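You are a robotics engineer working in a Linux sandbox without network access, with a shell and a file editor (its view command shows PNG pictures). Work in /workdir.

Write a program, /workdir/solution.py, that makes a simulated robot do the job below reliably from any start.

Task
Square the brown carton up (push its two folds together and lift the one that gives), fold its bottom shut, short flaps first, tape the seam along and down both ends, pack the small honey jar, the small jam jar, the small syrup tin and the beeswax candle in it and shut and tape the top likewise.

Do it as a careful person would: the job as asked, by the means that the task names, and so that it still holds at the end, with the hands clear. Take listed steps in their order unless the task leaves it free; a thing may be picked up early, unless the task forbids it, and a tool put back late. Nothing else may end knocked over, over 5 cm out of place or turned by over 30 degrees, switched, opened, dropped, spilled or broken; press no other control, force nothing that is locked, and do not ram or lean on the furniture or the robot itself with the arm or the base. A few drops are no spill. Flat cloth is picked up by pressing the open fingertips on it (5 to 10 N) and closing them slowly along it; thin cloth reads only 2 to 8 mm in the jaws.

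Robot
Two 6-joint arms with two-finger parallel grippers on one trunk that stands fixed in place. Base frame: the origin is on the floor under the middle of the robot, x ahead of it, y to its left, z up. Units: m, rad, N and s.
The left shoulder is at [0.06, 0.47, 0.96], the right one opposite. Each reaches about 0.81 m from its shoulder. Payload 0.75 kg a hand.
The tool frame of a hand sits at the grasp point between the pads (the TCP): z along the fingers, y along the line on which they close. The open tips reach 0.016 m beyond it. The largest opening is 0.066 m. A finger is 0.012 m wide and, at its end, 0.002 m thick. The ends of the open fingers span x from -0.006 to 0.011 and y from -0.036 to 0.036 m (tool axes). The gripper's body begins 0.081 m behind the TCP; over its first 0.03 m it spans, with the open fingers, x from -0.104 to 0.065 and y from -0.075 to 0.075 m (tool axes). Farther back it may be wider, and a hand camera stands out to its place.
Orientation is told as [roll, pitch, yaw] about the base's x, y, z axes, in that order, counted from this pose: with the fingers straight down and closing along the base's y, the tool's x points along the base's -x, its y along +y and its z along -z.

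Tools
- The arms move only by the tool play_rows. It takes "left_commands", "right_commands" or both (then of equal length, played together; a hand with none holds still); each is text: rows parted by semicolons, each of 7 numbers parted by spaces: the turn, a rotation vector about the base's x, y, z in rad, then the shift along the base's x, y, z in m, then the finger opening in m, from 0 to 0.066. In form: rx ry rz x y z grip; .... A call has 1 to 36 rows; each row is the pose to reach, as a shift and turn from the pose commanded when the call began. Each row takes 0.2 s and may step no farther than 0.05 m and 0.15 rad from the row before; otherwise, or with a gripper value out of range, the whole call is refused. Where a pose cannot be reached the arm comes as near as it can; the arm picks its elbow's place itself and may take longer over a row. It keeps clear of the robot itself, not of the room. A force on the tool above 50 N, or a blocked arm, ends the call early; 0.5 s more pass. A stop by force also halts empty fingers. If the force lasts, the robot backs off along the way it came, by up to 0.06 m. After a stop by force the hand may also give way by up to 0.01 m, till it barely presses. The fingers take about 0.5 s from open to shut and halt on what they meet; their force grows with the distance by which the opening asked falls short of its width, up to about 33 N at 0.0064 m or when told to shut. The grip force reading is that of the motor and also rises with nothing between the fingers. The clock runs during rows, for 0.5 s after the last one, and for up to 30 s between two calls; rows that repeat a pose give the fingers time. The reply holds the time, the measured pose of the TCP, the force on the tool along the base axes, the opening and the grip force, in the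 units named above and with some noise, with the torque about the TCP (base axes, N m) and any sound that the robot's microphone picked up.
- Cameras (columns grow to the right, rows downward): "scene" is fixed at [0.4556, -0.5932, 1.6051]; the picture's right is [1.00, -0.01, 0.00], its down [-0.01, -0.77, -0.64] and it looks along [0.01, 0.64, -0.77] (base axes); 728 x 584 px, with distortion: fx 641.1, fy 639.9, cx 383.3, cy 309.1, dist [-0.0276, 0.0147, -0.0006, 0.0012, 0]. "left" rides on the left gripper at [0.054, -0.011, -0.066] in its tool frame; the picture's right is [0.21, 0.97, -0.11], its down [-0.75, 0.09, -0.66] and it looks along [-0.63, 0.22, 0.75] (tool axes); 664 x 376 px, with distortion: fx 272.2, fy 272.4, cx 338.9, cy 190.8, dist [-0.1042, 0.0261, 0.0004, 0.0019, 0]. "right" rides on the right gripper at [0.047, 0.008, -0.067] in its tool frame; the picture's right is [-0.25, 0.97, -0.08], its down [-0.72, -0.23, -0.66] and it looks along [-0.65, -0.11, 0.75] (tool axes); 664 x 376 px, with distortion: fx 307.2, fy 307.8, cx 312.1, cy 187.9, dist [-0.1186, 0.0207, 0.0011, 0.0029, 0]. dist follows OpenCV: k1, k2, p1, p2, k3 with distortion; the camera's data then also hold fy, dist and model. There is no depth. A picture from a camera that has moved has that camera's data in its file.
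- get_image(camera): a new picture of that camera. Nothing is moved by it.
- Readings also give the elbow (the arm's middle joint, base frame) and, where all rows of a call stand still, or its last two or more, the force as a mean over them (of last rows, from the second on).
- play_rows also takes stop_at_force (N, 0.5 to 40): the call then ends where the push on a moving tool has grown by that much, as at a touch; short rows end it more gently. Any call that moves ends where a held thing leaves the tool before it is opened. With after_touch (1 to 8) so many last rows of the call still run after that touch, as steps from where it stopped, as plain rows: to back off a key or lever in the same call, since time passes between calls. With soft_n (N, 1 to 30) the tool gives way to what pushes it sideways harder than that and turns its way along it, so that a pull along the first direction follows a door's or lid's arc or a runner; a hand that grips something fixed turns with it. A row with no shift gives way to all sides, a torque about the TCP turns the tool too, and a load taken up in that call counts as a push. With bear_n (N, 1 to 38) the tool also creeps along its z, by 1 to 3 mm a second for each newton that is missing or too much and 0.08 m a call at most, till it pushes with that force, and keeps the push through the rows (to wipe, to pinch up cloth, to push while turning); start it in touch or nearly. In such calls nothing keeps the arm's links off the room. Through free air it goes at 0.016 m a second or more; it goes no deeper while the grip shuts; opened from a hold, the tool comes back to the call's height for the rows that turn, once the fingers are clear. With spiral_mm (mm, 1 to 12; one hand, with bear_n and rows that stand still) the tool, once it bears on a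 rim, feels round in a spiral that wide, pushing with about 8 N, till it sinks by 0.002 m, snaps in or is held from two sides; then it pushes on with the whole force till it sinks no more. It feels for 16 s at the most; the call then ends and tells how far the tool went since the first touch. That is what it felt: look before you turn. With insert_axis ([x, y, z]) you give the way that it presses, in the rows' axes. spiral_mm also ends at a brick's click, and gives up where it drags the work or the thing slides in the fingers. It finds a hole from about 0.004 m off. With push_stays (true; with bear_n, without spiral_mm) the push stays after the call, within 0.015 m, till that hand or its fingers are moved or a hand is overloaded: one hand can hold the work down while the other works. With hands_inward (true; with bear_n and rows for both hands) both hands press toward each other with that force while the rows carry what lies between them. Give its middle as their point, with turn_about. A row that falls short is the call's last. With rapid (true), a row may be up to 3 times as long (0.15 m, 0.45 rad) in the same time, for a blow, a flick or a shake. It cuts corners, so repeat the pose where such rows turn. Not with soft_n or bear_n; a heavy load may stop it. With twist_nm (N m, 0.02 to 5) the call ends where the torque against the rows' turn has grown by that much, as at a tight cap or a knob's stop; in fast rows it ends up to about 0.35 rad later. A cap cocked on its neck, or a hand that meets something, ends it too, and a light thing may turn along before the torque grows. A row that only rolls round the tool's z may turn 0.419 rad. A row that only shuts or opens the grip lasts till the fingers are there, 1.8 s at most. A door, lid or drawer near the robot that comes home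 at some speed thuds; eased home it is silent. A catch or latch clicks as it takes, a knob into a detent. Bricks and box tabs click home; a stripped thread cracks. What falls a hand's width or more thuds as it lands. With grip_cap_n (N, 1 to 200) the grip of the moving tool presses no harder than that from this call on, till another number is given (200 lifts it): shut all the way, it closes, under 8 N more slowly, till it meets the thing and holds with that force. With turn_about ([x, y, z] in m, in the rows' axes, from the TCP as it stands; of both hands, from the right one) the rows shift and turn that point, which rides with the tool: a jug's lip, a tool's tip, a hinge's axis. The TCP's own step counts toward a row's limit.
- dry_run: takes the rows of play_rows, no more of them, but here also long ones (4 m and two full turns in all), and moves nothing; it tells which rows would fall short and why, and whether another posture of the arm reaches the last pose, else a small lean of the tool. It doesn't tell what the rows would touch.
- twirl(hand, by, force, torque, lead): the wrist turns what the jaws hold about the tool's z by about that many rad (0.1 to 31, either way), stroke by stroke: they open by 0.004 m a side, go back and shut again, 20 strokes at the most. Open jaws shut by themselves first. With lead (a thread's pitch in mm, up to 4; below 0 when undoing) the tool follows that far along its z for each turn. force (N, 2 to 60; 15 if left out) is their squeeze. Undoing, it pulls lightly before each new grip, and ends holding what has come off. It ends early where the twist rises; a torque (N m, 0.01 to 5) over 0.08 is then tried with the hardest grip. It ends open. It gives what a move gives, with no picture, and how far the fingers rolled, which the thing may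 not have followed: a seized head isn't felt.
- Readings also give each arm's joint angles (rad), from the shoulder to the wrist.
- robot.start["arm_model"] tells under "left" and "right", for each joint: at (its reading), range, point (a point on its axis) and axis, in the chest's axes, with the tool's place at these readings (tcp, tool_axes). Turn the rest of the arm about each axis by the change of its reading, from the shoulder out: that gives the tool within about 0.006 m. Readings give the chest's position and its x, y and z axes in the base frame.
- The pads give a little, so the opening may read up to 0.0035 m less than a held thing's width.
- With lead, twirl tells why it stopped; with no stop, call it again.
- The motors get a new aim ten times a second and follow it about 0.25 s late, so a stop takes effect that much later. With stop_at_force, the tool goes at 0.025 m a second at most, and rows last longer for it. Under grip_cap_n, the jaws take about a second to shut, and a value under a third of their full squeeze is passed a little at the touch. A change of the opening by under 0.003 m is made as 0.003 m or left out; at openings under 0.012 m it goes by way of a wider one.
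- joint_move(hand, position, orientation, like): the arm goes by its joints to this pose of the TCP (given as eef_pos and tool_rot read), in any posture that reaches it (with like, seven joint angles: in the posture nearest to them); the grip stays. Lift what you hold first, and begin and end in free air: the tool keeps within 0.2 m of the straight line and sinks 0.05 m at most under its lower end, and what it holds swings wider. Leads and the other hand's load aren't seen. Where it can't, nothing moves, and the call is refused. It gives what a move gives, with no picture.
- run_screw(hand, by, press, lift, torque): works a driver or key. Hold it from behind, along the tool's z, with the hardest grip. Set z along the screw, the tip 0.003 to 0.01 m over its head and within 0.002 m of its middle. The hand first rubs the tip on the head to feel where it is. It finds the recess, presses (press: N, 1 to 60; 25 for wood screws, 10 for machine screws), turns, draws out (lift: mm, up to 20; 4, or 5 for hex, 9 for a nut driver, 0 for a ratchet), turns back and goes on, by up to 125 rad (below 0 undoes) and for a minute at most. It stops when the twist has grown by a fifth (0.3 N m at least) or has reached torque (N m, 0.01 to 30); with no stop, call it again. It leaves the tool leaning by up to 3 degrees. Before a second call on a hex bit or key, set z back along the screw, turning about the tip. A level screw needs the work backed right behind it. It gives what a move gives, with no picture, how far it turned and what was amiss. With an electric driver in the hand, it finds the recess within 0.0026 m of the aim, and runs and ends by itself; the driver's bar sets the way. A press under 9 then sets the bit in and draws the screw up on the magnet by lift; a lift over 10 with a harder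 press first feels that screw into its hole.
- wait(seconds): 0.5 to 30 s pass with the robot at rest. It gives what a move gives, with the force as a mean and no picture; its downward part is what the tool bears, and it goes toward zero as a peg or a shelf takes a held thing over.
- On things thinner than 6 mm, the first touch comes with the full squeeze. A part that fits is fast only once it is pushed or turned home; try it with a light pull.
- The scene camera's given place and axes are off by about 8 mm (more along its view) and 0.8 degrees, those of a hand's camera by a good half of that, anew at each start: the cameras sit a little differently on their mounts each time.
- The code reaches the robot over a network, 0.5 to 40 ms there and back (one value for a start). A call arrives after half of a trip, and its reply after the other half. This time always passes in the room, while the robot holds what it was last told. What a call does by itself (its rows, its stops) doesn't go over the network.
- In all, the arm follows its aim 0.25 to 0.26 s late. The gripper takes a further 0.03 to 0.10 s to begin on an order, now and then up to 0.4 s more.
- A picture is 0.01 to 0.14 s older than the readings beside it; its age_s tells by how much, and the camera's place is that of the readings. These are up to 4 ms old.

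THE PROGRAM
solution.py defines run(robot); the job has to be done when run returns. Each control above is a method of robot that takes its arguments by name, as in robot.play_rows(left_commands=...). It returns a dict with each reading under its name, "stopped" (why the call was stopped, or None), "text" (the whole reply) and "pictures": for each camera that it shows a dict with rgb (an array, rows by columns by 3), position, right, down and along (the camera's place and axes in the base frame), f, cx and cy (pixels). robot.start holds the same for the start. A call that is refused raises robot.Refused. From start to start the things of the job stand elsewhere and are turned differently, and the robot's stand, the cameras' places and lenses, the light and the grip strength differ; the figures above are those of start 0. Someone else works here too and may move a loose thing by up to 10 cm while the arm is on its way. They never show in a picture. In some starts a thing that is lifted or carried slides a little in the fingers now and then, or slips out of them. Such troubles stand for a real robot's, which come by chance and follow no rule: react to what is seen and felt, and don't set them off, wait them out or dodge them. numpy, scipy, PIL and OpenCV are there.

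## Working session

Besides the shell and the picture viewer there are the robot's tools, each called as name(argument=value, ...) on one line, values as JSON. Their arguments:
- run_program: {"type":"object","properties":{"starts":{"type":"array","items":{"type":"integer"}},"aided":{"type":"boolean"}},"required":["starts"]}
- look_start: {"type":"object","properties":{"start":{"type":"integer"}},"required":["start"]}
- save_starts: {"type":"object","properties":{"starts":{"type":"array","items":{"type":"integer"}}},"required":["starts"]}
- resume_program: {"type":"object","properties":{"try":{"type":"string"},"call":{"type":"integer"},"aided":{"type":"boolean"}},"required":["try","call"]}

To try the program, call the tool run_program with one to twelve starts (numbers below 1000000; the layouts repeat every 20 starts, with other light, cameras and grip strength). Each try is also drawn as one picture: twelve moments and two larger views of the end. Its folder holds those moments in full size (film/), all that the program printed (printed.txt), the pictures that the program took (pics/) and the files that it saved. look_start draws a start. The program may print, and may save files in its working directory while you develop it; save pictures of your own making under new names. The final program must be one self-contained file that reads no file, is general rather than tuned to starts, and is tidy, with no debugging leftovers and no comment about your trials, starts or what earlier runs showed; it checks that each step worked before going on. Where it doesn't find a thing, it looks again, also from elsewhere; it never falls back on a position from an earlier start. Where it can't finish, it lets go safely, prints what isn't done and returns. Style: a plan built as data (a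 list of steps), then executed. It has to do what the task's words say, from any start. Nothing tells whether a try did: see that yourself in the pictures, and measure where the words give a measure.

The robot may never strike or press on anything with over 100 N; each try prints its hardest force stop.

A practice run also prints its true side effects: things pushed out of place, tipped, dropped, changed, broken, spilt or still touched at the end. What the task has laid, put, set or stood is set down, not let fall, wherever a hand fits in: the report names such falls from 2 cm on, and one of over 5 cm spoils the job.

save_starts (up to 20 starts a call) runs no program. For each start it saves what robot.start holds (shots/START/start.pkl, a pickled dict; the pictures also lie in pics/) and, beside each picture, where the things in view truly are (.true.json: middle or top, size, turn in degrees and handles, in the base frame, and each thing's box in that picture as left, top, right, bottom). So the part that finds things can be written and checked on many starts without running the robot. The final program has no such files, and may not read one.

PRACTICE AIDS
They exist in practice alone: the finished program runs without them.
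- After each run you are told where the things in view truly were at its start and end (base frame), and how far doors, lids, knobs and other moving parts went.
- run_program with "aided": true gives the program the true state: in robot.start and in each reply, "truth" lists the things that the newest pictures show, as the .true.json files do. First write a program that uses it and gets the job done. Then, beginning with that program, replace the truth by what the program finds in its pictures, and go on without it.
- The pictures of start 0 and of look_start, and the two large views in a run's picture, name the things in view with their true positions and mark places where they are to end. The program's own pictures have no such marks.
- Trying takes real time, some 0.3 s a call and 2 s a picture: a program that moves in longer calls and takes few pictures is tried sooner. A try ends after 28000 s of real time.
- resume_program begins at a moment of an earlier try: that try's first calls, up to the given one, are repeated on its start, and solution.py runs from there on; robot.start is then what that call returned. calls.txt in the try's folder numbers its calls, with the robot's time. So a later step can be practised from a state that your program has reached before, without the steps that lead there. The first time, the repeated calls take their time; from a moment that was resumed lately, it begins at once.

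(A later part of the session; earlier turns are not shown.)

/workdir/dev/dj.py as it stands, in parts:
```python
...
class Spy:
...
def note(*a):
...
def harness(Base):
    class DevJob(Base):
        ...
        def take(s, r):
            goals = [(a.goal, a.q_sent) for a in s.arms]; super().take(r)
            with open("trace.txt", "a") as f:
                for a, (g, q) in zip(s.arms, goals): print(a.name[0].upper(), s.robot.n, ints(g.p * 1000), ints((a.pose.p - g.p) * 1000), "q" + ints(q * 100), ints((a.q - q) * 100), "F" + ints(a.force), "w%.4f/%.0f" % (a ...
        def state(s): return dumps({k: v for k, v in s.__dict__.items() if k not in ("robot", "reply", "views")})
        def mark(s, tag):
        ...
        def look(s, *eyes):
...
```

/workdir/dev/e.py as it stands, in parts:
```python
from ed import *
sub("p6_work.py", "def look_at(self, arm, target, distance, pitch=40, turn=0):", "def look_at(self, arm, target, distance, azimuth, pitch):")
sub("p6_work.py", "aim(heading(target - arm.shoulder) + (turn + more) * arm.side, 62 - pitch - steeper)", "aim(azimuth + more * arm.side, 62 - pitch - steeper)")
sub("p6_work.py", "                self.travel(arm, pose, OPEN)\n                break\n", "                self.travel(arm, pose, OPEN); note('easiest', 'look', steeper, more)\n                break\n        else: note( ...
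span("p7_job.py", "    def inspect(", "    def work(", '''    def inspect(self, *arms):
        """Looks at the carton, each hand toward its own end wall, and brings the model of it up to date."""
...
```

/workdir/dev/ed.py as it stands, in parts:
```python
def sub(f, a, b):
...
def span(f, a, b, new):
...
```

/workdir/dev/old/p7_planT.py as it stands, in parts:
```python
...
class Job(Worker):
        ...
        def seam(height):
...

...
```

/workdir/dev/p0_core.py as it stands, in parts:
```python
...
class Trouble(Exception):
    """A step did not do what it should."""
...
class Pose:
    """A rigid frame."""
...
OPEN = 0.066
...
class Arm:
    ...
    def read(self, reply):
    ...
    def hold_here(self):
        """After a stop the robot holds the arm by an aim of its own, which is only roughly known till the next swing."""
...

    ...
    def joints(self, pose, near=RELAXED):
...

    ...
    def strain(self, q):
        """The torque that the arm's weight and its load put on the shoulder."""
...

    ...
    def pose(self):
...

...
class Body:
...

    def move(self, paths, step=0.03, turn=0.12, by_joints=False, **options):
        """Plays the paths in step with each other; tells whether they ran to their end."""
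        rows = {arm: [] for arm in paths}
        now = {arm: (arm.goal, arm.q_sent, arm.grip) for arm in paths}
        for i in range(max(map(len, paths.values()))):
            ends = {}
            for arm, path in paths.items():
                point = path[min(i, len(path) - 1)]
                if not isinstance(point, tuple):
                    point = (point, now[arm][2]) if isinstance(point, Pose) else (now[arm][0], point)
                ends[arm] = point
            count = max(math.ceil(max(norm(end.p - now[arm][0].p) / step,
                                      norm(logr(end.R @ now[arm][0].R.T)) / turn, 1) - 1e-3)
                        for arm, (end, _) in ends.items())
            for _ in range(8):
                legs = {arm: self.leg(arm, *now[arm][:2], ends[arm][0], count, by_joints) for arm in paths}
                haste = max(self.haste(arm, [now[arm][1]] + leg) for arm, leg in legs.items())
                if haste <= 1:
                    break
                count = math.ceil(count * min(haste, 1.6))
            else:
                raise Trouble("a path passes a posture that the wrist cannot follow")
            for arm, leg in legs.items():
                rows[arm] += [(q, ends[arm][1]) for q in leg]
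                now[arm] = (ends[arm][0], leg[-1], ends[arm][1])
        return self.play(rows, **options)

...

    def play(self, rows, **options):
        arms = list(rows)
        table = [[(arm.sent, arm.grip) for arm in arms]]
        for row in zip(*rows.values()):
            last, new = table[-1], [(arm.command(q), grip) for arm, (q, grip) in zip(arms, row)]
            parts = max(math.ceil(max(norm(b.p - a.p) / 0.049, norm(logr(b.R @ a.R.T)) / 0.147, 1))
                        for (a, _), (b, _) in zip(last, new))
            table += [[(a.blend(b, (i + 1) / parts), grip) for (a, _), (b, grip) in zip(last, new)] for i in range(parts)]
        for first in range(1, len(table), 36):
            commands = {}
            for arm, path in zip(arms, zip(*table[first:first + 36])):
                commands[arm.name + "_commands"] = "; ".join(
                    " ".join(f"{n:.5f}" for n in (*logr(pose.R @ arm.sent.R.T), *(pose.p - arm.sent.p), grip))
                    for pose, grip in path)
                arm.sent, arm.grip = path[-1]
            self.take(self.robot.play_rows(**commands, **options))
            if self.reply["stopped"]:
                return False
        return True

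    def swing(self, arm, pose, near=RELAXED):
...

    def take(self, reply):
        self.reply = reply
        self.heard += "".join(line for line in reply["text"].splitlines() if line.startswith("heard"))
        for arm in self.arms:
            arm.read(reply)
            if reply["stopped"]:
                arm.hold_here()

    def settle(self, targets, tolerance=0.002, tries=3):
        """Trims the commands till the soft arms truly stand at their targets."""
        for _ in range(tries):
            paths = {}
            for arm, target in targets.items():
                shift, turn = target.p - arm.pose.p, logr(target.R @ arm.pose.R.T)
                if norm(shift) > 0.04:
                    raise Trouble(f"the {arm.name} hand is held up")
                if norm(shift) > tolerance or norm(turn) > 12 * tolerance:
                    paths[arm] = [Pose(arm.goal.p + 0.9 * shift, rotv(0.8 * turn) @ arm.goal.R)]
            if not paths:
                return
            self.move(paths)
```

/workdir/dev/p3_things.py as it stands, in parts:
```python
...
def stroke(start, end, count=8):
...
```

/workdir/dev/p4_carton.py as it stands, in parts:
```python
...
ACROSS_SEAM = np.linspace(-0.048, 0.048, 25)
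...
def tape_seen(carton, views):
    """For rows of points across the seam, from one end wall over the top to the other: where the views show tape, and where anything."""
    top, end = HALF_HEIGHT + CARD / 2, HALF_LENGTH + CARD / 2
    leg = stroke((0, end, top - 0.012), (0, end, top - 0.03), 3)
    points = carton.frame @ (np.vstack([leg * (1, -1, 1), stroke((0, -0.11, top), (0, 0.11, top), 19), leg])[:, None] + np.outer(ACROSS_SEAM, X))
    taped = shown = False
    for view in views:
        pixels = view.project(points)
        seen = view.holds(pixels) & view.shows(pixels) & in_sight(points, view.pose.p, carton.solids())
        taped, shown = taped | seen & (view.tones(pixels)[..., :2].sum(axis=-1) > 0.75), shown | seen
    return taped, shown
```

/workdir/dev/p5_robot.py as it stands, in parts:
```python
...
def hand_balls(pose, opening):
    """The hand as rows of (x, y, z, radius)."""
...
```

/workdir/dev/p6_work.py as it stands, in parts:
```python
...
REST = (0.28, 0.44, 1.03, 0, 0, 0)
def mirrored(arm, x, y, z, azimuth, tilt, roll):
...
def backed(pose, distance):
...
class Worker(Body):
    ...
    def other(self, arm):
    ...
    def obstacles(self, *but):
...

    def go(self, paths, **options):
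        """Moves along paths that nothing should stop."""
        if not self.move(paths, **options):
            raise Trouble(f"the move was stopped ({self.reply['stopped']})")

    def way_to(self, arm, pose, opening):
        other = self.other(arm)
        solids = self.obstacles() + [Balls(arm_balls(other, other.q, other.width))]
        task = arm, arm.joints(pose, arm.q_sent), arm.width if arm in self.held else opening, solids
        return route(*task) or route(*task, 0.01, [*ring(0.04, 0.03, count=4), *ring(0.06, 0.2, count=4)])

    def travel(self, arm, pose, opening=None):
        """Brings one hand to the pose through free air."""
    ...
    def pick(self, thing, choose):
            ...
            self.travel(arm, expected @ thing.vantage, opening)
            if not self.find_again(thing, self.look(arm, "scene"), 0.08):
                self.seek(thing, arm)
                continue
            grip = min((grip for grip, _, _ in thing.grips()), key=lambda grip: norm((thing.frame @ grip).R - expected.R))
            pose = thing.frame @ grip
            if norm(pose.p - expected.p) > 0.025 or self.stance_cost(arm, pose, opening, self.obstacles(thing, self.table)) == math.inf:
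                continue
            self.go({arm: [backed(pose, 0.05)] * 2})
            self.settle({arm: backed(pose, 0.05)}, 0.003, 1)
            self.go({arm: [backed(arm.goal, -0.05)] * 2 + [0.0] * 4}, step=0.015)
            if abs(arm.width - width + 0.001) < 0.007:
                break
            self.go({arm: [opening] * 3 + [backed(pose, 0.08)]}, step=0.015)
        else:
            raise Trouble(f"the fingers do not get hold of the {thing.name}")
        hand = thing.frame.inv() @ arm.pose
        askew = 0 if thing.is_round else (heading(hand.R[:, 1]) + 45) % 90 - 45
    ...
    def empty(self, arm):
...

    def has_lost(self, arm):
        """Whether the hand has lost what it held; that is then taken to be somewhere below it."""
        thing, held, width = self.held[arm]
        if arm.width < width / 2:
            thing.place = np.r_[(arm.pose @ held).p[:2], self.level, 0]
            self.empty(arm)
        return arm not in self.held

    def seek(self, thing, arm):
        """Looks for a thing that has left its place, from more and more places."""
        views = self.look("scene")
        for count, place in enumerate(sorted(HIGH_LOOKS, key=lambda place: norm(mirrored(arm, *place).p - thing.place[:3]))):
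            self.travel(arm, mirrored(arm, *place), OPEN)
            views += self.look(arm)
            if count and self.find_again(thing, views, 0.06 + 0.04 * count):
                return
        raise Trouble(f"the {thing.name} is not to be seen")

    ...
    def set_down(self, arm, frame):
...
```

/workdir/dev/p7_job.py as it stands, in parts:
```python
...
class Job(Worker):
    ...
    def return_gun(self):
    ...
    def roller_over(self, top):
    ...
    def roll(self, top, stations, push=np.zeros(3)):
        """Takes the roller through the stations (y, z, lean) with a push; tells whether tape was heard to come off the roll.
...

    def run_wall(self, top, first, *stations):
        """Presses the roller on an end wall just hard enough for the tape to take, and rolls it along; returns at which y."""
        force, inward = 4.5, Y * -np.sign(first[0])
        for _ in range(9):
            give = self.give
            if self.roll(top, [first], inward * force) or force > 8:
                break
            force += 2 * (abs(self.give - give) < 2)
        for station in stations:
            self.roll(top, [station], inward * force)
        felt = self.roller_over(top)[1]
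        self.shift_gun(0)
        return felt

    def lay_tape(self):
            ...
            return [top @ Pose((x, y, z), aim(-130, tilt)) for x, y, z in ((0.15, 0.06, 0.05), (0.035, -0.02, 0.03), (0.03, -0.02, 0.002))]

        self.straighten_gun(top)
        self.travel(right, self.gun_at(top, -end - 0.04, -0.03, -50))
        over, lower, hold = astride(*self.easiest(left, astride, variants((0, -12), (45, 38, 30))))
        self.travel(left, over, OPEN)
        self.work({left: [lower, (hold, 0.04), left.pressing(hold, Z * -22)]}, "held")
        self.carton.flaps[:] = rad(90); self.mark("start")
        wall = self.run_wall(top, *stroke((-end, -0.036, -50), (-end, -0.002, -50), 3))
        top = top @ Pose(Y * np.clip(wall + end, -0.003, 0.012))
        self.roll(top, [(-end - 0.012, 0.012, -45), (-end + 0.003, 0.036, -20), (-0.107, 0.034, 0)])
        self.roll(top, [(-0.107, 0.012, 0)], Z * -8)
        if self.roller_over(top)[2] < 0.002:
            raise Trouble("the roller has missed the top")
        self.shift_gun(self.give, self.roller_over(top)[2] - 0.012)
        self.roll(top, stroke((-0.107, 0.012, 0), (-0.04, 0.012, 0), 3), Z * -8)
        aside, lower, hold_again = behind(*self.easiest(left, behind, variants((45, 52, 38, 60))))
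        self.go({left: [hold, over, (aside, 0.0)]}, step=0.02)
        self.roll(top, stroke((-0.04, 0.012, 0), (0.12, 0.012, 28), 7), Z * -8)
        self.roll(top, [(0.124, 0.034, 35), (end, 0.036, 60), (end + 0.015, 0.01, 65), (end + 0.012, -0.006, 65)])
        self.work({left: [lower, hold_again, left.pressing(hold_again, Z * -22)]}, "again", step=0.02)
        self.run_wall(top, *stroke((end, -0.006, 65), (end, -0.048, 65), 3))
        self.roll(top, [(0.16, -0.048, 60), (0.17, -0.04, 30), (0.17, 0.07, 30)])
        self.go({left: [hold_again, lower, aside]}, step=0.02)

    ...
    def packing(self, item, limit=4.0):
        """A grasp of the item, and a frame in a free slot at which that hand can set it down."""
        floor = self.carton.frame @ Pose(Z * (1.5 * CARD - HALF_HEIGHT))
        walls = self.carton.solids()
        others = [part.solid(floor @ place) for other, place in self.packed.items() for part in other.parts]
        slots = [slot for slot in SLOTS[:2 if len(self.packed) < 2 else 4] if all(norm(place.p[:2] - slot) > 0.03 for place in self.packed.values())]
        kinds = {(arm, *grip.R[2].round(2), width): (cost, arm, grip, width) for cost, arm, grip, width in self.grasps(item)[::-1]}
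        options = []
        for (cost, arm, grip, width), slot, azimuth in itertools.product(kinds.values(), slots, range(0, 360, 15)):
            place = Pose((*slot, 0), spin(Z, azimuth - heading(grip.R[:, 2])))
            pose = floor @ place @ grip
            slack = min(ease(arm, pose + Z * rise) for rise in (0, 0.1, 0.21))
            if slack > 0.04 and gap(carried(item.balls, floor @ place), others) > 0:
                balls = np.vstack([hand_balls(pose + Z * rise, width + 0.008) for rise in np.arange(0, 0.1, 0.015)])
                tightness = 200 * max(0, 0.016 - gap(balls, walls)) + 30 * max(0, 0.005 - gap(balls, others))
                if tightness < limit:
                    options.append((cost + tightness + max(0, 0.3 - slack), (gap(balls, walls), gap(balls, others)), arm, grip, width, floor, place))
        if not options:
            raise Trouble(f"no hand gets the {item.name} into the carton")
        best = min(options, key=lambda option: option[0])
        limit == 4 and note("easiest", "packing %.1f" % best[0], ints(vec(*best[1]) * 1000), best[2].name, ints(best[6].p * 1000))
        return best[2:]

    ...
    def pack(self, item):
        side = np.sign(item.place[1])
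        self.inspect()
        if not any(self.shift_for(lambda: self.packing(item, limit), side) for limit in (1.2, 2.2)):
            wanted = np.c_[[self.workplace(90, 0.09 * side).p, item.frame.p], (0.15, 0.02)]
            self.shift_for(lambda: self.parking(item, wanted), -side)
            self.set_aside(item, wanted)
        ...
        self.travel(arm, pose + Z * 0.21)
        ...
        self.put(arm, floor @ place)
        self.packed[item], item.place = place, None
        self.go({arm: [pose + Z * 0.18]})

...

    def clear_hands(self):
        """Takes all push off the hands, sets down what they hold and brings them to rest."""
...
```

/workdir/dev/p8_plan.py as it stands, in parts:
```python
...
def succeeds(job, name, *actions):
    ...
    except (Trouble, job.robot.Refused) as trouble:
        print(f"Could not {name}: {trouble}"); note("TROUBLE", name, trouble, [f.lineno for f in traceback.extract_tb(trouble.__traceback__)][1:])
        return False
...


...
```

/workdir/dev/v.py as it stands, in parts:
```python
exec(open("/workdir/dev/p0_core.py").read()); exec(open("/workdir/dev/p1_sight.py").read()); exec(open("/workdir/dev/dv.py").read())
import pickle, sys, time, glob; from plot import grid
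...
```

```bash
cd /workdir/dev; cat > e1.py <<'E'
from ed import *
f="p0_core.py"
sub(f,'''    def move(self, paths, step=0.03, turn=0.12, by_joints=False, **options):
        """Plays the paths in step with each other; tells whether they ran to their end."""''','''    def go(self, paths, step=0.03, turn=0.12, by_joints=False):
        """Plays the paths in step with each other."""''')
sub(f,"        return self.play(rows, **options)","        self.play(rows)")
sub(f,"def play(self, rows, **options):","def play(self, rows):")
sub(f,'''(**commands, **options))
            if self.reply["stopped"]:
                return False
        return True
''','''(**commands))
''')
sub(f,'''            arm.read(reply)
            if reply["stopped"]:
                arm.hold_here()
''','''            arm.read(reply)
        if reply["stopped"]:
            for arm in self.arms:
                arm.hold_here()
            raise Trouble(f"the move was {reply['stopped']}")
''')
sub(f,"            self.move(paths)","            self.go(paths)")
f="p6_work.py"
span(f,"    def go(self, paths, **options):","    def way_to(",'''    def take(self, reply):
        super().take(reply)
        for arm in self.emptied():
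            raise Trouble(f"the {self.held[arm][0].name} has left the fingers")

    def emptied(self):
        """The hands that have lost what they held."""
        return [arm for arm, (_, _, width) in self.held.items() if arm.width < width / 2]

''')
sub(f,"            self.go({arm: [backed(pose, 0.05)] * 2})\n            self.settle","            self.travel(arm, backed(pose, 0.05))\n            self.settle")
span(f,"    def has_lost(self, arm):","    def seek(","")
f="p7_job.py"
span(f,"    def run_wall(self","        felt = self.roller_over",'''    def run_wall(self, top, stations, heeded):
        """Rolls along an end wall, at so many first stations pressing just hard enough to hear the tape take; returns at which y."""
        force, inward = 4.5, Y * -np.sign(stations[0, 0])
        for number, station in enumerate(stations):
            for _ in range(9):
                give = self.give
                if self.roll(top, [station], inward * force) or force > 8 or number >= heeded:
                    break
                force += 2 * (abs(self.give - give) < 2)
''')
sub(f,"self.run_wall(top, *stroke((-end, -0.036, -50), (-end, -0.002, -50), 3))","self.run_wall(top, stroke((-end, -0.036, -50), (-end, -0.002, -50), 3), 1)")
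sub(f,"(0.12, 0.012, 28), 7), Z * -8)\n","(0.12, 0.012, 28), 7), Z * -8)\n        top = top @ Pose(Z * np.clip(self.roller_over(top)[2] - 0.012, -0.01, 0.003))\n")
sub(f,"(end + 0.012, -0.006, 65)])","(end + 0.012, -0.009, 65)])")
sub(f,"self.run_wall(top, *stroke((end, -0.006, 65), (end, -0.048, 65), 3))","self.run_wall(top, stroke((end, -0.007, 65), (end, -0.046, 65), 3), 3)")
sub(f,"(0.16, -0.048, 60)","(0.16, -0.046, 60)")
sub(f,"[(0.124, 0.034, 35), (end, 0.036, 60),","[(0.124, 0.036, 35), (end, 0.038, 60),")
sub(f,'''                tightness = 200 * max(0, 0.016 - gap(balls, walls)) + 30 * max(0, 0.005 - gap(balls, others))
''','''                strain = arm.strain(arm.joints(pose + Z * 0.21))
                tightness = 200 * max(0, 0.016 - gap(balls, walls)) + 30 * max(0, 0.005 - gap(balls, others)) + K * max(0, strain - 8.1)
''')
sub(f,"(gap(balls, walls), gap(balls, others)), arm","(gap(balls, walls), gap(balls, others), strain / 100), arm")
s=open(f).read(); i=s.index("    def clear_hands(self):")
open(f,"w").write(s[:i]+'''    def back_off(self, arm):
        """Takes all push off the hand, lets go of card, and draws the hand back or up from what it touches."""
        def room(shift):
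            return [gap(hand_balls(arm.pose + shift * share, arm.width), self.obstacles()) for share in (0, 0.25, 0.5, 0.75, 1)]

        self.go({arm: [arm.pose] + [0.03] * 3 * arm.has_card})
        shift = max(arm.pose.R[:, 2] * -0.045 + Z * 0.01, Z * 0.05, key=lambda shift: sum(room(shift)))
        if room(shift)[0] < 0.01:
            self.go({arm: [arm.pose + shift]}, step=0.015)

    def clear_hands(self):
        """Sets down what the hands hold, looks for what they have lost and brings them to rest."""
        lost = {arm: self.held[arm] for arm in self.emptied()}
        for arm, (thing, held, _) in lost.items():
            thing.place = np.r_[(arm.pose @ held).p[:2], self.level, 0]
            self.empty(arm)
        for arm in self.arms:
            with contextlib.suppress(Trouble):
                self.back_off(arm)
            if arm is self.right:
                self.return_gun()
            if arm in self.held:
                self.set_down(arm, self.held[arm][0].home)
            if arm in lost:
                self.seek(lost[arm][0], arm)
            self.travel(arm, mirrored(arm, *REST), OPEN)
''')
f="p4_carton.py"
sub(f,'''    leg = stroke((0, end, top - 0.012), (0, end, top - 0.03), 3)
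    points = carton.frame @ (np.vstack([leg * (1, -1, 1), stroke((0, -0.11, top), (0, 0.11, top), 19), leg])[:, None] + np.outer(ACROSS_SEAM, X))
''','''    seam = np.vstack([stroke((0, -end, top - 0.022), (0, -end, top - 0.008), 3), stroke((0, -0.11, top), (0, 0.11, top), 19),
                      stroke((0, end, top - 0.012), (0, end, top - 0.038), 3)])
    points = carton.frame @ (seam[:, None] + np.outer(ACROSS_SEAM, X))
''')
sub("dj.py",'''super().take(r)
            with open("trace.txt", "a") as f:
                for a''','''f = open("trace.txt", "a")
            try: super().take(r)
            finally:
                for a''')
E
PYTHONPATH=. python3 e1.py; cat ed.py; sed -i 's/K \* max(0, strain/0 * max(0, strain/' p7_job.py; sed -i 's/p=p" "$3 substr/p=p" "$3 substr/' m3; ./m3 | sed 's/ dragd/ D/g; s/([0-9]*,-\?[0-9]*,//g; s/[()]//g'
```

```text
def sub(f, a, b):
    s = open("/workdir/dev/" + f).read(); assert s.count(a) == 1, (f, a[:60], s.count(a)); open("/workdir/dev/" + f, "w").write(s.replace(a, b))
def span(f, a, b, new):
    s = open("/workdir/dev/" + f).read(); i = s.index(a); j = s.index(b, i) if b else len(s); open("/workdir/dev/" + f, "w").write(s[:i] + new + s[j:])
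0: D D 80l D 84r D 69l D 81r D; 1: D D 76r D 84l 72l D 77r D; 2: D D 78l D 79r 86l 77r D; 3: D D 76r D 84l 68l D 77r D; 4: D D 76r D 84l 72l D 77r D; 5: D D 76r D 84l 72l D 77r D; 6: D D 84r 79r 84l D 84l D D; 7: D 78l 85l 79r D 77r D; 8: D D 76r D 84l 72l D 77r D; 9: D 78l 85l 79r D 77r D; 10: D D 76r D 84l 72l D 77r D; 11: D D 76r 79r 84l D 85l D D; 12: D D 84l D 80r 72r D 81l D D; 13: D D 76r 79r 86l D 84l D D; 14: D 78l D 79r 86l 77r D; 15: D D 76r D 81l D 74r D 77l D D; 16: D D 84r 79r 86l D 84l D D; 17: D 78l D 79r 78r D 84l D D; 18: D 78l D 79r 73r D 84l D D; 19: D 78l 85l 84r 86r D D; 
```

```bash
cd /workdir/dev; sed -i 's/ 0 \* max(0, strain - 8.1)/ 3 * max(0, strain - 8.1)/' p7_job.py; ./m3 | sed 's/ dragd/ D/g; s/([0-9]*,-\?[0-9]*,//g; s/[()]//g'
```

```text
0: D D 80l D 84r D 69l D 81r D; 1: D D 76r D 84l 72l D 77r D; 2: D D 78l D 79r D 72l D 77r D; 3: D D 76r D 78l 68l D 77r D; 4: D D 76r D 78l 72l D 77r D; 5: D D 76r D 78l 72l D 77r D; 6: D D 76r 79r D 72l 74l D D; 7: D 78l D 78l D 73r 77r D; 8: D D 76r D 84l 72l D 77r D; 9: D 78l D 78l D 73r 77r D; 10: D D 76r D 78l 72l D 77r D; 11: D D 76r 79r D 68l 74l D D; 12: D D 84l D 80r 72r D 81l D D; 13: D D 76r 79r D 68l 74l D D; 14: D 78l D 79r D 68l D 77r D; 15: D D 76r D 81l D 74r D 77l D D; 16: D D 79r 74r D 72l 74l D D; 17: D 78l D 79r 78r D 74l D D; 18: D 78l D 79r 73r D 74l D D; 19: D 78l D 78l D 78r 77r D; 
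```

```bash
cd /workdir/dev; cat > e1.py <<'E'
from ed import *
f="p7_job.py"
sub(f,"""        self.packed[item], item.place = place, None
""","""        self.packed[item], item.place = place, None; self.mark("put")
        self.views = self.look(arm)
""")
sub("p8_plan.py",'note("TROUBLE", name, trouble, [f.lineno for f in traceback.extract_tb(trouble.__traceback__)][1:])','note("TROUBLE", name, [f.lineno for f in traceback.extract_tb(trouble.__traceback__)][1:-1], str(trouble)[:90])')
E
PYTHONPATH=. python3 e1.py; ./mkd
```

```text
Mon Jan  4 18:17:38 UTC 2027
```

run_program(starts=[304,314,400,401,402,403,405,406], aided=true)

```text
start 304: the program ran to its end; ended at 1206 s after 533 calls; force stops 0; side effects: none; picture: runs/102_start304/film.png
truly, at the start (base frame, m): brown carton middle [0.47, 0.139, 0.745], turned -92.0 degrees; small honey jar middle [0.519, -0.234, 0.778], turned -9.0 degrees; brown carton inside top [0.426, 0.141, 0.832], turned -92.0 degrees; small jam jar middle [0.287, 0.295, 0.775], turned -81.0 degrees; small syrup tin middle [0.471, 0.38, 0.779], turned 126.0 degrees; beeswax candle middle [0.35, -0.257, 0.773], turned 48.0 degrees; brown carton back bottom flap middle [0.37, -0.027, 0.755], turned to 0.0 degrees (shut 90.0, open 0.0); brown carton back wall middle [0.464, -0.031, 0.755], turned to 178.0 degrees (shut 90.0, open 0.0); brown carton back top flap middle [0.557, -0.034, 0.755], turned to 0.0 degrees (shut 90.0, open 0.0); brown carton front bottom flap middle [0.376, 0.143, 0.745], turned to 0.0 degrees (shut 90.0, open 0.0); brown carton left bottom flap middle [0.382, 0.178, 0.752], turned to 0.0 degrees (shut 90.0, open 0.0); brown carton left wall middle [0.472, 0.174, 0.752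], turned to 2.0 degrees (shut 90.0, open 0.0); brown carton front top flap middle [0.564, 0.135, 0.745], turned to 0.0 degrees (shut 90.0, open 0.0); brown carton left top flap middle [0.561, 0.171, 0.752], turned to 0.0 degrees (shut 90.0, open 0.0); red tape gun middle [0.482, -0.413, 0.773], turned 15.0 degrees
truly, at the end (base frame, m): brown carton middle [0.463, -0.011, 0.796], turned -47.0 degrees; red tape gun middle [0.468, -0.407, 0.773], turned 24.0 degrees; brown carton back wall middle [0.339, -0.133, 0.796], turned to 91.4 degrees (shut 90.0, open 0.0); brown carton back top flap middle [0.37, -0.103, 0.847], turned to 90.2 degrees (shut 90.0, open 0.0); brown carton right wall middle [0.484, -0.16, 0.796], turned to 88.6 degrees (shut 90.0, open 0.0)
truly, parts that move: brown carton back bottom flap turns from 90 (shut) to 0 (open) degrees: 0 at the start, -1.5 to 90.3 on the way, 90 at the end; brown carton back wall turns from 90 (shut) to 0 (open) degrees: 178 at the start, 81.1 to 178 on the way, 91.4 at the end; brown carton back top flap turns from 90 (shut) to 0 (open) degrees: 0 at the start, -12.2 to 90.3 on the way, 90.2 at the end; brown carton front bottom flap turns from 90 (shut) to 0 (open) degrees: 0 at the start, -0.6 to 90.3 on the way, 90 at the end; brown carton left bottom flap turns from 90 (shut) to 0 (open) degrees: 0 at the start, 0 to 137.4 on the way, 89.7 at the end; brown carton left wall turns from 90 (shut) to 0 (open) degrees: 2 at the start, 2 to 98.9 on the way, 88.6 at the end; brown carton front top flap turns from 90 (shut) to 0 (open) degrees: 0 at the start, -12.7 to 90.3 on the way, 90.3 at the end; brown carton left top flap turns from 90 (shut) to 0 (open) degrees: 0 at the start, 0 to 149.3 on the way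, 90 at the end
Could not tape the top: the tape has gaps
reached clear

start 314: the program ran to its end; ended at 305 s after 163 calls; force stops 0; side effects: none; picture: runs/102_start314/film.png
truly, at the start (base frame, m): brown carton middle [0.427, 0.095, 0.736], turned -103.0 degrees; small honey jar middle [0.278, 0.257, 0.768], turned 31.0 degrees; brown carton inside top [0.383, 0.105, 0.823], turned -103.0 degrees; small jam jar middle [0.535, -0.313, 0.765], turned -167.0 degrees; small syrup tin middle [0.387, 0.31, 0.77], turned -9.0 degrees; beeswax candle middle [0.296, -0.29, 0.763], turned 106.0 degrees; brown carton back wall middle [0.388, -0.07, 0.746], turned to 178.0 degrees (shut 90.0, open 0.0); brown carton back bottom flap middle [0.297, -0.049, 0.746], turned to 0.0 degrees (shut 90.0, open 0.0); brown carton back top flap middle [0.479, -0.092, 0.746], turned to 0.0 degrees (shut 90.0, open 0.0); brown carton left bottom flap middle [0.347, 0.15, 0.743], turned to 0.0 degrees (shut 90.0, open 0.0); brown carton left wall middle [0.435, 0.129, 0.743], turned to 2.0 degrees (shut 90.0, open 0.0); brown carton front bottom flap middle [0.335, 0.117, 0.736], turned to 0.0 degrees (shut 90.0, open 0.0); brown carton left top flap middle [0.522, 0.109, 0.743], turned to 0.0 degrees (shut 90.0, open 0.0); brown carton front top flap middle [0.518, 0.074, 0.736], turned to 0.0 degrees (shut 90.0, open 0.0); red tape gun middle [0.425, -0.421, 0.763], turned -2.0 degrees; carton leaflet middle [0.717, 0.044, 0.867], turned -87.0 degrees
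truly, at the end (base frame, m): brown carton middle [0.35, -0.121, 0.871], turned -48.0 degrees; small honey jar middle [0.278, 0.257, 0.768], turned 31.0 degrees; brown carton inside top [0.414, -0.063, 0.915], turned -48.0 degrees; small jam jar middle [0.535, -0.313, 0.765], turned -167.0 degrees; small syrup tin middle [0.325, 0.365, 0.77], turned -9.0 degrees; beeswax candle middle [0.296, -0.29, 0.763], turned 106.0 degrees; red tape gun middle [0.425, -0.421, 0.763], turned -2.0 degrees; brown carton front bottom flap middle [0.373, -0.1, 0.951], turned to 46.2 degrees (shut 90.0, open 0.0); brown carton right bottom flap middle [0.47, -0.122, 0.918], turned to 88.9 degrees (shut 90.0, open 0.0); brown carton right wall middle [0.498, -0.155, 0.871], turned to 87.9 degrees (shut 90.0, open 0.0); brown carton front top flap middle [0.35, -0.121, 0.777], turned to 1.0 degrees (shut 90.0, open 0.0); brown carton right top flap middle [0.498, -0.155, 0.781], turned to -0.0 degrees (shut 90.0, open 0.0)
truly, parts that move: brown carton back wall turns from 90 (shut) to 0 (open) degrees: 178 at the start, 85.2 to 178 on the way, 92.1 at the end; brown carton back bottom flap turns from 90 (shut) to 0 (open) degrees: 0 at the start, -1.6 to 90.3 on the way, 52.8 at the end; brown carton back top flap turns from 90 (shut) to 0 (open) degrees: 0 at the start, -1.8 to 3.9 on the way, 0.6 at the end; brown carton left bottom flap turns from 90 (shut) to 0 (open) degrees: 0 at the start, 0 to 144.5 on the way, 88.7 at the end; brown carton left wall turns from 90 (shut) to 0 (open) degrees: 2 at the start, 2 to 94.8 on the way, 87.9 at the end; brown carton front bottom flap turns from 90 (shut) to 0 (open) degrees: 0 at the start, -0.9 to 90.3 on the way, 46.2 at the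 end; brown carton left top flap turns from 90 (shut) to 0 (open) degrees: 0 at the start, 0 to 0 on the way, 0 at the end; brown carton front top flap turns from 90 (shut) to 0 (open) degrees: 0 at the start, -0.3 to 2.5 on the way, 1 at the end
Could not tape the bottom: the right arm does not reach [ 0.41  -0.44   0.828] (joints [ 0.14  0.03  2.47 -0.47  0.14 -2.46])
Could not tape the bottom: the right arm does not reach [ 0.41  -0.44   0.828] (joints [ 0.14  0.03  2.47 -0.47  0.14 -2.46])
Could not tape the bottom: the right arm does not reach [ 0.41  -0.44   0.828] (joints [ 0.14  0.03  2.47 -0.47  0.14 -2.46])
NOT DONE tape

start 400: the program ran to its end; ended at 1015 s after 473 calls; force stops 0; side effects: none; picture: runs/102_start400/film.png
truly, at the start (base frame, m): brown carton middle [0.456, 0.081, 0.743], turned -80.0 degrees; small honey jar middle [0.403, 0.283, 0.775], turned 103.0 degrees; brown carton inside top [0.412, 0.073, 0.829], turned -80.0 degrees; small jam jar middle [0.425, -0.256, 0.772], turned 124.0 degrees; small syrup tin middle [0.517, 0.371, 0.776], turned 4.0 degrees; beeswax candle middle [0.571, -0.24, 0.769], turned -100.0 degrees; brown carton left bottom flap middle [0.362, 0.101, 0.75], turned to 0.0 degrees (shut 90.0, open 0.0); brown carton left wall middle [0.451, 0.116, 0.75], turned to 2.0 degrees (shut 90.0, open 0.0); brown carton back bottom flap middle [0.392, -0.102, 0.753], turned to 0.0 degrees (shut 90.0, open 0.0); brown carton front bottom flap middle [0.364, 0.065, 0.743], turned to 0.0 degrees (shut 90.0, open 0.0); brown carton right bottom flap middle [0.402, -0.136, 0.746], turned to -0.0 degrees (shut 90.0, open 0.0); brown carton left top flap middle [0.539, 0.131, 0.75], turned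 to 0.0 degrees (shut 90.0, open 0.0); brown carton front top flap middle [0.549, 0.097, 0.743], turned to 0.0 degrees (shut 90.0, open 0.0); brown carton back wall middle [0.485, -0.087, 0.753], turned to 178.0 degrees (shut 90.0, open 0.0); brown carton right wall middle [0.491, -0.121, 0.746], turned to 2.0 degrees (shut 90.0, open 0.0); brown carton back top flap middle [0.577, -0.071, 0.753], turned to 0.0 degrees (shut 90.0, open 0.0)
truly, at the end (base frame, m): brown carton middle [0.475, -0.009, 0.793], turned -48.0 degrees; brown carton back wall middle [0.348, -0.128, 0.793], turned to 90.7 degrees (shut 90.0, open 0.0); brown carton back top flap middle [0.38, -0.098, 0.844], turned to 90.2 degrees (shut 90.0, open 0.0); brown carton right top flap middle [0.464, -0.127, 0.84], turned to 90.0 degrees (shut 90.0, open 0.0); brown carton right wall middle [0.493, -0.158, 0.793], turned to 89.3 degrees (shut 90.0, open 0.0)
truly, parts that move: brown carton left bottom flap turns from 90 (shut) to 0 (open) degrees: 0 at the start, 0 to 148.8 on the way, 89.7 at the end; brown carton left wall turns from 90 (shut) to 0 (open) degrees: 2 at the start, 2 to 101.6 on the way, 89.3 at the end; brown carton back bottom flap turns from 90 (shut) to 0 (open) degrees: 0 at the start, -0.6 to 90.3 on the way, 90 at the end; brown carton front bottom flap turns from 90 (shut) to 0 (open) degrees: 0 at the start, 0 to 90.3 on the way, 90 at the end; brown carton right bottom flap turns from 90 (shut) to 0 (open) degrees: -0 at the start, -0 to 102 on the way, 89.7 at the end; brown carton left top flap turns from 90 (shut) to 0 (open) degrees: 0 at the start, 0 to 150 on the way, 90 at the end; brown carton front top flap turns from 90 (shut) to 0 (open) degrees: 0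 at the start, -12.9 to 90.3 on the way, 90.3 at the end; brown carton back wall turns from 90 (shut) to 0 (open) degrees: 178 at the start, 78.4 to 178 on the way, 90.7 at the end
reached clear

start 401: the program ran to its end; ended at 1617 s after 732 calls; force stops 0; side effects: none; picture: runs/102_start401/film.png
truly, at the start (base frame, m): brown carton middle [0.487, 0.015, 0.733], turned -91.0 degrees; small honey jar middle [0.301, -0.303, 0.765], turned -161.0 degrees; brown carton inside top [0.443, 0.015, 0.819], turned -91.0 degrees; small jam jar middle [0.469, 0.222, 0.762], turned 89.0 degrees; small syrup tin middle [0.363, 0.241, 0.766], turned 18.0 degrees; beeswax candle middle [0.487, -0.315, 0.76], turned 67.0 degrees; brown carton back bottom flap middle [0.391, -0.154, 0.742], turned to 0.0 degrees (shut 90.0, open 0.0); brown carton back wall middle [0.485, -0.155, 0.742], turned to 178.0 degrees (shut 90.0, open 0.0); brown carton left bottom flap middle [0.398, 0.051, 0.74], turned to 0.0 degrees (shut 90.0, open 0.0); brown carton front bottom flap middle [0.394, 0.016, 0.733], turned to 0.0 degrees (shut 90.0, open 0.0); brown carton left wall middle [0.488, 0.05, 0.74], turned to 2.0 degrees (shut 90.0, open 0.0); brown carton back top flap middle [0.579, -0.156, 0.742], turned to 0.0 degrees (shut 90.0, open 0.0); brown carton front top flap middle [0.581, 0.013, 0.733], turned to 0.0 degrees (shut 90.0, open 0.0); brown carton left top flap middle [0.578, 0.049, 0.74], turned to 0.0 degrees (shut 90.0, open 0.0)
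truly, at the end (base frame, m): brown carton middle [0.47, -0.004, 0.783], turned -50.0 degrees; red tape gun middle [0.466, -0.468, 0.76], turned -29.0 degrees; brown carton back top flap middle [0.373, -0.092, 0.834], turned to 90.2 degrees (shut 90.0, open 0.0); brown carton back wall middle [0.34, -0.12, 0.783], turned to 91.6 degrees (shut 90.0, open 0.0); brown carton right top flap middle [0.455, -0.123, 0.83], turned to 90.0 degrees (shut 90.0, open 0.0); brown carton right wall middle [0.483, -0.155, 0.783], turned to 88.4 degrees (shut 90.0, open 0.0)
truly, parts that move: brown carton back bottom flap turns from 90 (shut) to 0 (open) degrees: 0 at the start, -0.8 to 90.3 on the way, 90 at the end; brown carton back wall turns from 90 (shut) to 0 (open) degrees: 178 at the start, 86.1 to 178 on the way, 91.6 at the end; brown carton left bottom flap turns from 90 (shut) to 0 (open) degrees: 0 at the start, 0 to 145.2 on the way, 89.7 at the end; brown carton front bottom flap turns from 90 (shut) to 0 (open) degrees: 0 at the start, 0 to 90.3 on the way, 90 at the end; brown carton left wall turns from 90 (shut) to 0 (open) degrees: 2 at the start, 2 to 93.9 on the way, 88.4 at the end; brown carton back top flap turns from 90 (shut) to 0 (open) degrees: 0 at the start, -10.4 to 90.3 on the way, 90.2 at the end; brown carton front top flap turns from 90 (shut) to 0 (open) degrees: 0 at the start, -10.5 to 90.3 on the way, 90.3 at the end; brown carton left top flap turns from 90 (shut) to 0 (open) degrees: 0 at the start, 0 to 148.8 on the way, 90 at the end
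Could not tape the bottom: the tape has gaps
Could not tape the bottom: the tape has gaps
Could not tape the top: the tape has gaps
Could not tape the top: the tape has gaps
Could not tape the top: the tape has gaps
NOT DONE tape:top

start 402: the program ran to its end; ended at 1625 s after 747 calls; force stops 1, the hardest at 50 N; side effects: none; picture: runs/102_start402/film.png
truly, at the start (base frame, m): brown carton middle [0.409, 0.028, 0.732], turned -103.0 degrees; small honey jar middle [0.534, 0.169, 0.765], turned -66.0 degrees; brown carton inside top [0.365, 0.038, 0.819], turned -103.0 degrees; small jam jar middle [0.449, -0.395, 0.762], turned 15.0 degrees; small syrup tin middle [0.36, 0.229, 0.766], turned 24.0 degrees; beeswax candle middle [0.287, -0.338, 0.759], turned -17.0 degrees; brown carton back wall middle [0.37, -0.137, 0.742], turned to 178.0 degrees (shut 90.0, open 0.0); brown carton back top flap middle [0.461, -0.159, 0.742], turned to 0.0 degrees (shut 90.0, open 0.0); brown carton back bottom flap middle [0.279, -0.116, 0.742], turned to 0.0 degrees (shut 90.0, open 0.0); brown carton left bottom flap middle [0.329, 0.083, 0.739], turned to 0.0 degrees (shut 90.0, open 0.0); brown carton front bottom flap middle [0.317, 0.05, 0.732], turned to 0.0 degrees (shut 90.0, open 0.0); brown carton left wall middle [0.417, 0.062, 0.739], turned to 2.0 degrees (shut 90.0, open 0.0); brown carton front top flap middle [0.5, 0.007, 0.732], turned to 0.0 degrees (shut 90.0, open 0.0); brown carton left top flap middle [0.504, 0.042, 0.739], turned to 0.0 degrees (shut 90.0, open 0.0); carton leaflet middle [0.69, -0.249, 0.863], turned -95.0 degrees; red tape gun middle [0.369, -0.524, 0.76], turned -56.0 degrees
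truly, at the end (base frame, m): brown carton middle [0.476, -0.021, 0.783], turned -47.0 degrees; small jam jar middle [0.427, -0.156, 0.769], turned -125.0 degrees; red tape gun middle [0.365, -0.533, 0.76], turned -49.0 degrees; brown carton back top flap middle [0.374, -0.116, 0.86], turned to 52.1 degrees (shut 90.0, open 0.0); brown carton back wall middle [0.349, -0.139, 0.783], turned to 90.2 degrees (shut 90.0, open 0.0); brown carton right top flap middle [0.466, -0.138, 0.832], turned to 87.5 degrees (shut 90.0, open 0.0); brown carton right wall middle [0.495, -0.17, 0.783], turned to 89.8 degrees (shut 90.0, open 0.0)
truly, parts that move: brown carton back wall turns from 90 (shut) to 0 (open) degrees: 178 at the start, 77.4 to 178 on the way, 90.2 at the end; brown carton back top flap turns from 90 (shut) to 0 (open) degrees: 0 at the start, -10 to 90.3 on the way, 52.1 at the end; brown carton back bottom flap turns from 90 (shut) to 0 (open) degrees: 0 at the start, -2.1 to 90.3 on the way, 90 at the end; brown carton left bottom flap turns from 90 (shut) to 0 (open) degrees: 0 at the start, -1.2 to 148.6 on the way, 89.7 at the end; brown carton front bottom flap turns from 90 (shut) to 0 (open) degrees: 0 at the start, -0.1 to 90.3 on the way, 90 at the end; brown carton left wall turns from 90 (shut) to 0 (open) degrees: 2 at the start, 2 to 102.6 on the way, 89.8 at the end; brown carton front top flap turns from 90 (shut) to 0 (open) degrees: 0 at the start, -13.5 to 90.3 on the way, 53.3 at the end; brown carton left top flap turns from 90 (shut) to 0 (open) degrees: 0 at the start, 0 to 149.1 on the way, 87.6 at the end
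Could not square the carton up: the move was stopped in row 1 (left hand): the force on the tool passed its limit at 50 N (the readings are from after the stop); the commanded pose is now the measured one
Could not tape the bottom: the tape has gaps
Could not tape the bottom: the tape has gaps
Could not tape the top: the tape has gaps
Could not tape the top: the tape has gaps
Could not tape the top: the tape has gaps
NOT DONE tape:top

start 403: the program ran to its end; ended at 1150 s after 518 calls; force stops 0; side effects: none; picture: runs/102_start403/film.png
truly, at the start (base frame, m): brown carton middle [0.443, 0.155, 0.739], turned -91.0 degrees; small honey jar middle [0.548, -0.183, 0.772], turned 129.0 degrees; brown carton inside top [0.398, 0.155, 0.826], turned -91.0 degrees; small jam jar middle [0.333, 0.387, 0.769], turned -74.0 degrees; small syrup tin middle [0.559, 0.342, 0.773], turned 150.0 degrees; beeswax candle middle [0.485, -0.194, 0.767], turned 71.0 degrees; brown carton back bottom flap middle [0.346, -0.014, 0.749], turned to 0.0 degrees (shut 90.0, open 0.0); brown carton back wall middle [0.44, -0.015, 0.749], turned to 178.0 degrees (shut 90.0, open 0.0); brown carton back top flap middle [0.534, -0.017, 0.749], turned to 0.0 degrees (shut 90.0, open 0.0); brown carton left bottom flap middle [0.354, 0.191, 0.746], turned to 0.0 degrees (shut 90.0, open 0.0); brown carton front bottom flap middle [0.349, 0.156, 0.739], turned to 0.0 degrees (shut 90.0, open 0.0); brown carton left wall middle [0.443, 0.19, 0.746], turned to 2.0 degrees (shut 90.0, open 0.0); brown carton left top flap middle [0.533, 0.188, 0.746], turned to 0.0 degrees (shut 90.0, open 0.0); brown carton front top flap middle [0.537, 0.153, 0.739],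 turned to 0.0 degrees (shut 90.0, open 0.0); red tape gun middle [0.58, -0.313, 0.767], turned 22.0 degrees
truly, at the end (base frame, m): brown carton middle [0.465, -0.007, 0.79], turned -47.0 degrees; brown carton back wall middle [0.34, -0.127, 0.79], turned to 90.8 degrees (shut 90.0, open 0.0); brown carton back top flap middle [0.372, -0.098, 0.84], turned to 90.2 degrees (shut 90.0, open 0.0); brown carton right wall middle [0.486, -0.156, 0.79], turned to 89.2 degrees (shut 90.0, open 0.0); red tape gun middle [0.562, -0.313, 0.767], turned 28.0 degrees
truly, parts that move: brown carton back bottom flap turns from 90 (shut) to 0 (open) degrees: 0 at the start, -1.1 to 90.3 on the way, 90 at the end; brown carton back wall turns from 90 (shut) to 0 (open) degrees: 178 at the start, 81.2 to 178 on the way, 90.8 at the end; brown carton back top flap turns from 90 (shut) to 0 (open) degrees: 0 at the start, -11.6 to 90.3 on the way, 90.2 at the end; brown carton left bottom flap turns from 90 (shut) to 0 (open) degrees: 0 at the start, 0 to 148.6 on the way, 89.7 at the end; brown carton front bottom flap turns from 90 (shut) to 0 (open) degrees: 0 at the start, -0.4 to 90.3 on the way, 90 at the end; brown carton left wall turns from 90 (shut) to 0 (open) degrees: 2 at the start, 2 to 98.8 on the way, 89.2 at the end; brown carton left top flap turns from 90 (shut) to 0 (open) degrees: 0 at the start, 0 to 149.2 on the way, 90 at the end; brown carton front top flap turns from 90 (shut) to 0 (open) degrees: 0 at the start, -13.4 to 90.3 on the way, 90.3 at the end
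Could not tape the bottom: the tape has gaps
reached clear

start 405: the program ran to its end; ended at 624 s after 295 calls; force stops 0; side effects: none; picture: runs/102_start405/film.png
truly, at the start (base frame, m): brown carton middle [0.454, -0.031, 0.742], turned -104.0 degrees; small honey jar middle [0.495, -0.432, 0.774], turned 9.0 degrees; brown carton inside top [0.411, -0.02, 0.829], turned -104.0 degrees; small jam jar middle [0.394, 0.175, 0.771], turned 138.0 degrees; small syrup tin middle [0.572, 0.195, 0.776], turned -62.0 degrees; beeswax candle middle [0.269, -0.387, 0.77], turned 114.0 degrees; brown carton left bottom flap middle [0.375, 0.025, 0.749], turned to 0.0 degrees (shut 90.0, open 0.0); brown carton front bottom flap middle [0.363, -0.008, 0.742], turned to 0.0 degrees (shut 90.0, open 0.0); brown carton left wall middle [0.463, 0.003, 0.749], turned to 2.0 degrees (shut 90.0, open 0.0); brown carton back bottom flap middle [0.321, -0.173, 0.752], turned to 0.0 degrees (shut 90.0, open 0.0); brown carton right bottom flap middle [0.317, -0.208, 0.745], turned to -0.0 degrees (shut 90.0, open 0.0); brown carton back wall middle [0.412, -0.196, 0.752], turned to 178.0 degrees (shut 90.0, open 0.0); brown carton right wall middle [0.404, -0.23, 0.745], turned to 2.0 degrees (shut 90.0, open 0.0); brown carton left top flap middle [0.55, -0.019, 0.749], turned to 0.0 degrees (shut 90.0, open 0.0); brown carton front top flap middle [0.545, -0.054, 0.742], turned to 0.0 degrees (shut 90.0, open 0.0); brown carton back top flap middle [0.503, -0.219, 0.752], turned to 0.0 degrees (shut 90.0, open 0.0)
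truly, at the end (base frame, m): brown carton middle [0.341, -0.12, 0.877], turned -47.0 degrees; small honey jar middle [0.495, -0.432, 0.774], turned 9.0 degrees; brown carton inside top [0.405, -0.061, 0.921], turned -47.0 degrees; small jam jar middle [0.499, 0.329, 0.771], turned 139.0 degrees; small syrup tin middle [0.605, 0.239, 0.776], turned -60.0 degrees; beeswax candle middle [0.269, -0.387, 0.77], turned 114.0 degrees; red tape gun middle [0.368, -0.535, 0.769], turned -35.0 degrees; brown carton front bottom flap middle [0.373, -0.091, 0.927], turned to 90.2 degrees (shut 90.0, open 0.0); brown carton right bottom flap middle [0.46, -0.119, 0.923], turned to 90.0 degrees (shut 90.0, open 0.0); brown carton right wall middle [0.489, -0.151, 0.877], turned to 89.0 degrees (shut 90.0, open 0.0); brown carton front top flap middle [0.341, -0.12, 0.783], turned to -0.2 degrees (shut 90.0, open 0.0); brown carton right top flap middle [0.489, -0.151, 0.787], turned to 0.0 degrees (shut 90.0, open 0.0); brown carton left wall middle [0.322, 0.027, 0.877], turned to 89.0 degrees (shut 90.0, open 0.0)
truly, parts that move: brown carton left bottom flap turns from 90 (shut) to 0 (open) degrees: 0 at the start, 0 to 148.7 on the way, 90 at the end; brown carton front bottom flap turns from 90 (shut) to 0 (open) degrees: 0 at the start, 0 to 90.3 on the way, 90.2 at the end; brown carton left wall turns from 90 (shut) to 0 (open) degrees: 2 at the start, 2 to 96.5 on the way, 89 at the end; brown carton back bottom flap turns from 90 (shut) to 0 (open) degrees: 0 at the start, -1.1 to 90.3 on the way, 90.3 at the end; brown carton right bottom flap turns from 90 (shut) to 0 (open) degrees: -0 at the start, -0 to 101.4 on the way, 90 at the end; brown carton back wall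 turns from 90 (shut) to 0 (open) degrees: 178 at the start, 83.5 to 178 on the way, 91 at the end; brown carton right wall turns from 90 (shut) to 0 (open) degrees: 2 at the start, 2 to 96.5 on the way, 89 at the end; brown carton left top flap turns from 90 (shut) to 0 (open) degrees: 0 at the start, 0 to 0 on the way, 0 at the end
Could not tape the bottom: the move was stopped in row 7 (right hand): the held thing left the tool; the commanded pose is now the measured one
Could not tape the bottom: the tape has gaps
Could not tape the bottom: the tape has gaps
NOT DONE tape

start 406: the program ran to its end; ended at 1150 s after 520 calls; force stops 0; side effects: none; picture: runs/102_start406/film.png
truly, at the start (base frame, m): brown carton middle [0.445, 0.125, 0.74], turned -86.0 degrees; small honey jar middle [0.679, -0.189, 0.773], turned 143.0 degrees; brown carton inside top [0.4, 0.122, 0.827], turned -86.0 degrees; small jam jar middle [0.532, -0.221, 0.77], turned 24.0 degrees; small syrup tin middle [0.412, 0.323, 0.774], turned 88.0 degrees; beeswax candle middle [0.334, 0.426, 0.768], turned -19.0 degrees; brown carton back bottom flap middle [0.363, -0.051, 0.75], turned to 0.0 degrees (shut 90.0, open 0.0); brown carton back wall middle [0.457, -0.045, 0.75], turned to 178.0 degrees (shut 90.0, open 0.0); brown carton front bottom flap middle [0.351, 0.118, 0.74], turned to 0.0 degrees (shut 90.0, open 0.0); brown carton back top flap middle [0.55, -0.038, 0.75], turned to 0.0 degrees (shut 90.0, open 0.0); brown carton left bottom flap middle [0.352, 0.153, 0.747], turned to 0.0 degrees (shut 90.0, open 0.0); brown carton left wall middle [0.442, 0.16, 0.747], turned to 2.0 degrees (shut 90.0, open 0.0); brown carton front top flap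 middle [0.538, 0.131, 0.74], turned to 0.0 degrees (shut 90.0, open 0.0); brown carton left top flap middle [0.532, 0.166, 0.747], turned to 0.0 degrees (shut 90.0, open 0.0); red tape gun middle [0.587, -0.348, 0.768], turned -24.0 degrees
truly, at the end (base frame, m): brown carton middle [0.468, -0.008, 0.791], turned -47.0 degrees; brown carton back wall middle [0.343, -0.128, 0.791], turned to 90.8 degrees (shut 90.0, open 0.0); brown carton back top flap middle [0.374, -0.098, 0.841], turned to 90.2 degrees (shut 90.0, open 0.0); brown carton right top flap middle [0.459, -0.126, 0.838], turned to 90.0 degrees (shut 90.0, open 0.0); brown carton right wall middle [0.489, -0.157, 0.791], turned to 89.2 degrees (shut 90.0, open 0.0); red tape gun middle [0.585, -0.353, 0.768], turned -24.0 degrees
truly, parts that move: brown carton back bottom flap turns from 90 (shut) to 0 (open) degrees: 0 at the start, -1.3 to 90.3 on the way, 90 at the end; brown carton back wall turns from 90 (shut) to 0 (open) degrees: 178 at the start, 82.1 to 178 on the way, 90.8 at the end; brown carton front bottom flap turns from 90 (shut) to 0 (open) degrees: 0 at the start, 0 to 90.3 on the way, 90 at the end; brown carton back top flap turns from 90 (shut) to 0 (open) degrees: 0 at the start, -11.6 to 90.3 on the way, 90.2 at the end; brown carton left bottom flap turns from 90 (shut) to 0 (open) degrees: 0 at the start, 0 to 148.8 on the way, 89.7 at the end; brown carton left wall turns from 90 (shut) to 0 (open) degrees: 2 at the start, 2 to 97.9 on the way, 89.2 at the end; brown carton front top flap turns from 90 (shut) to 0 (open) degrees: 0 at the start, -13.2 to 90.3 on the way, 90.3 at the end; brown carton left top flap turns from 90 (shut) to 0 (open) degrees: 0 at the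 start, 0 to 148.5 on the way, 90 at the end
Could not tape the top: the tape has gaps
reached clear
```

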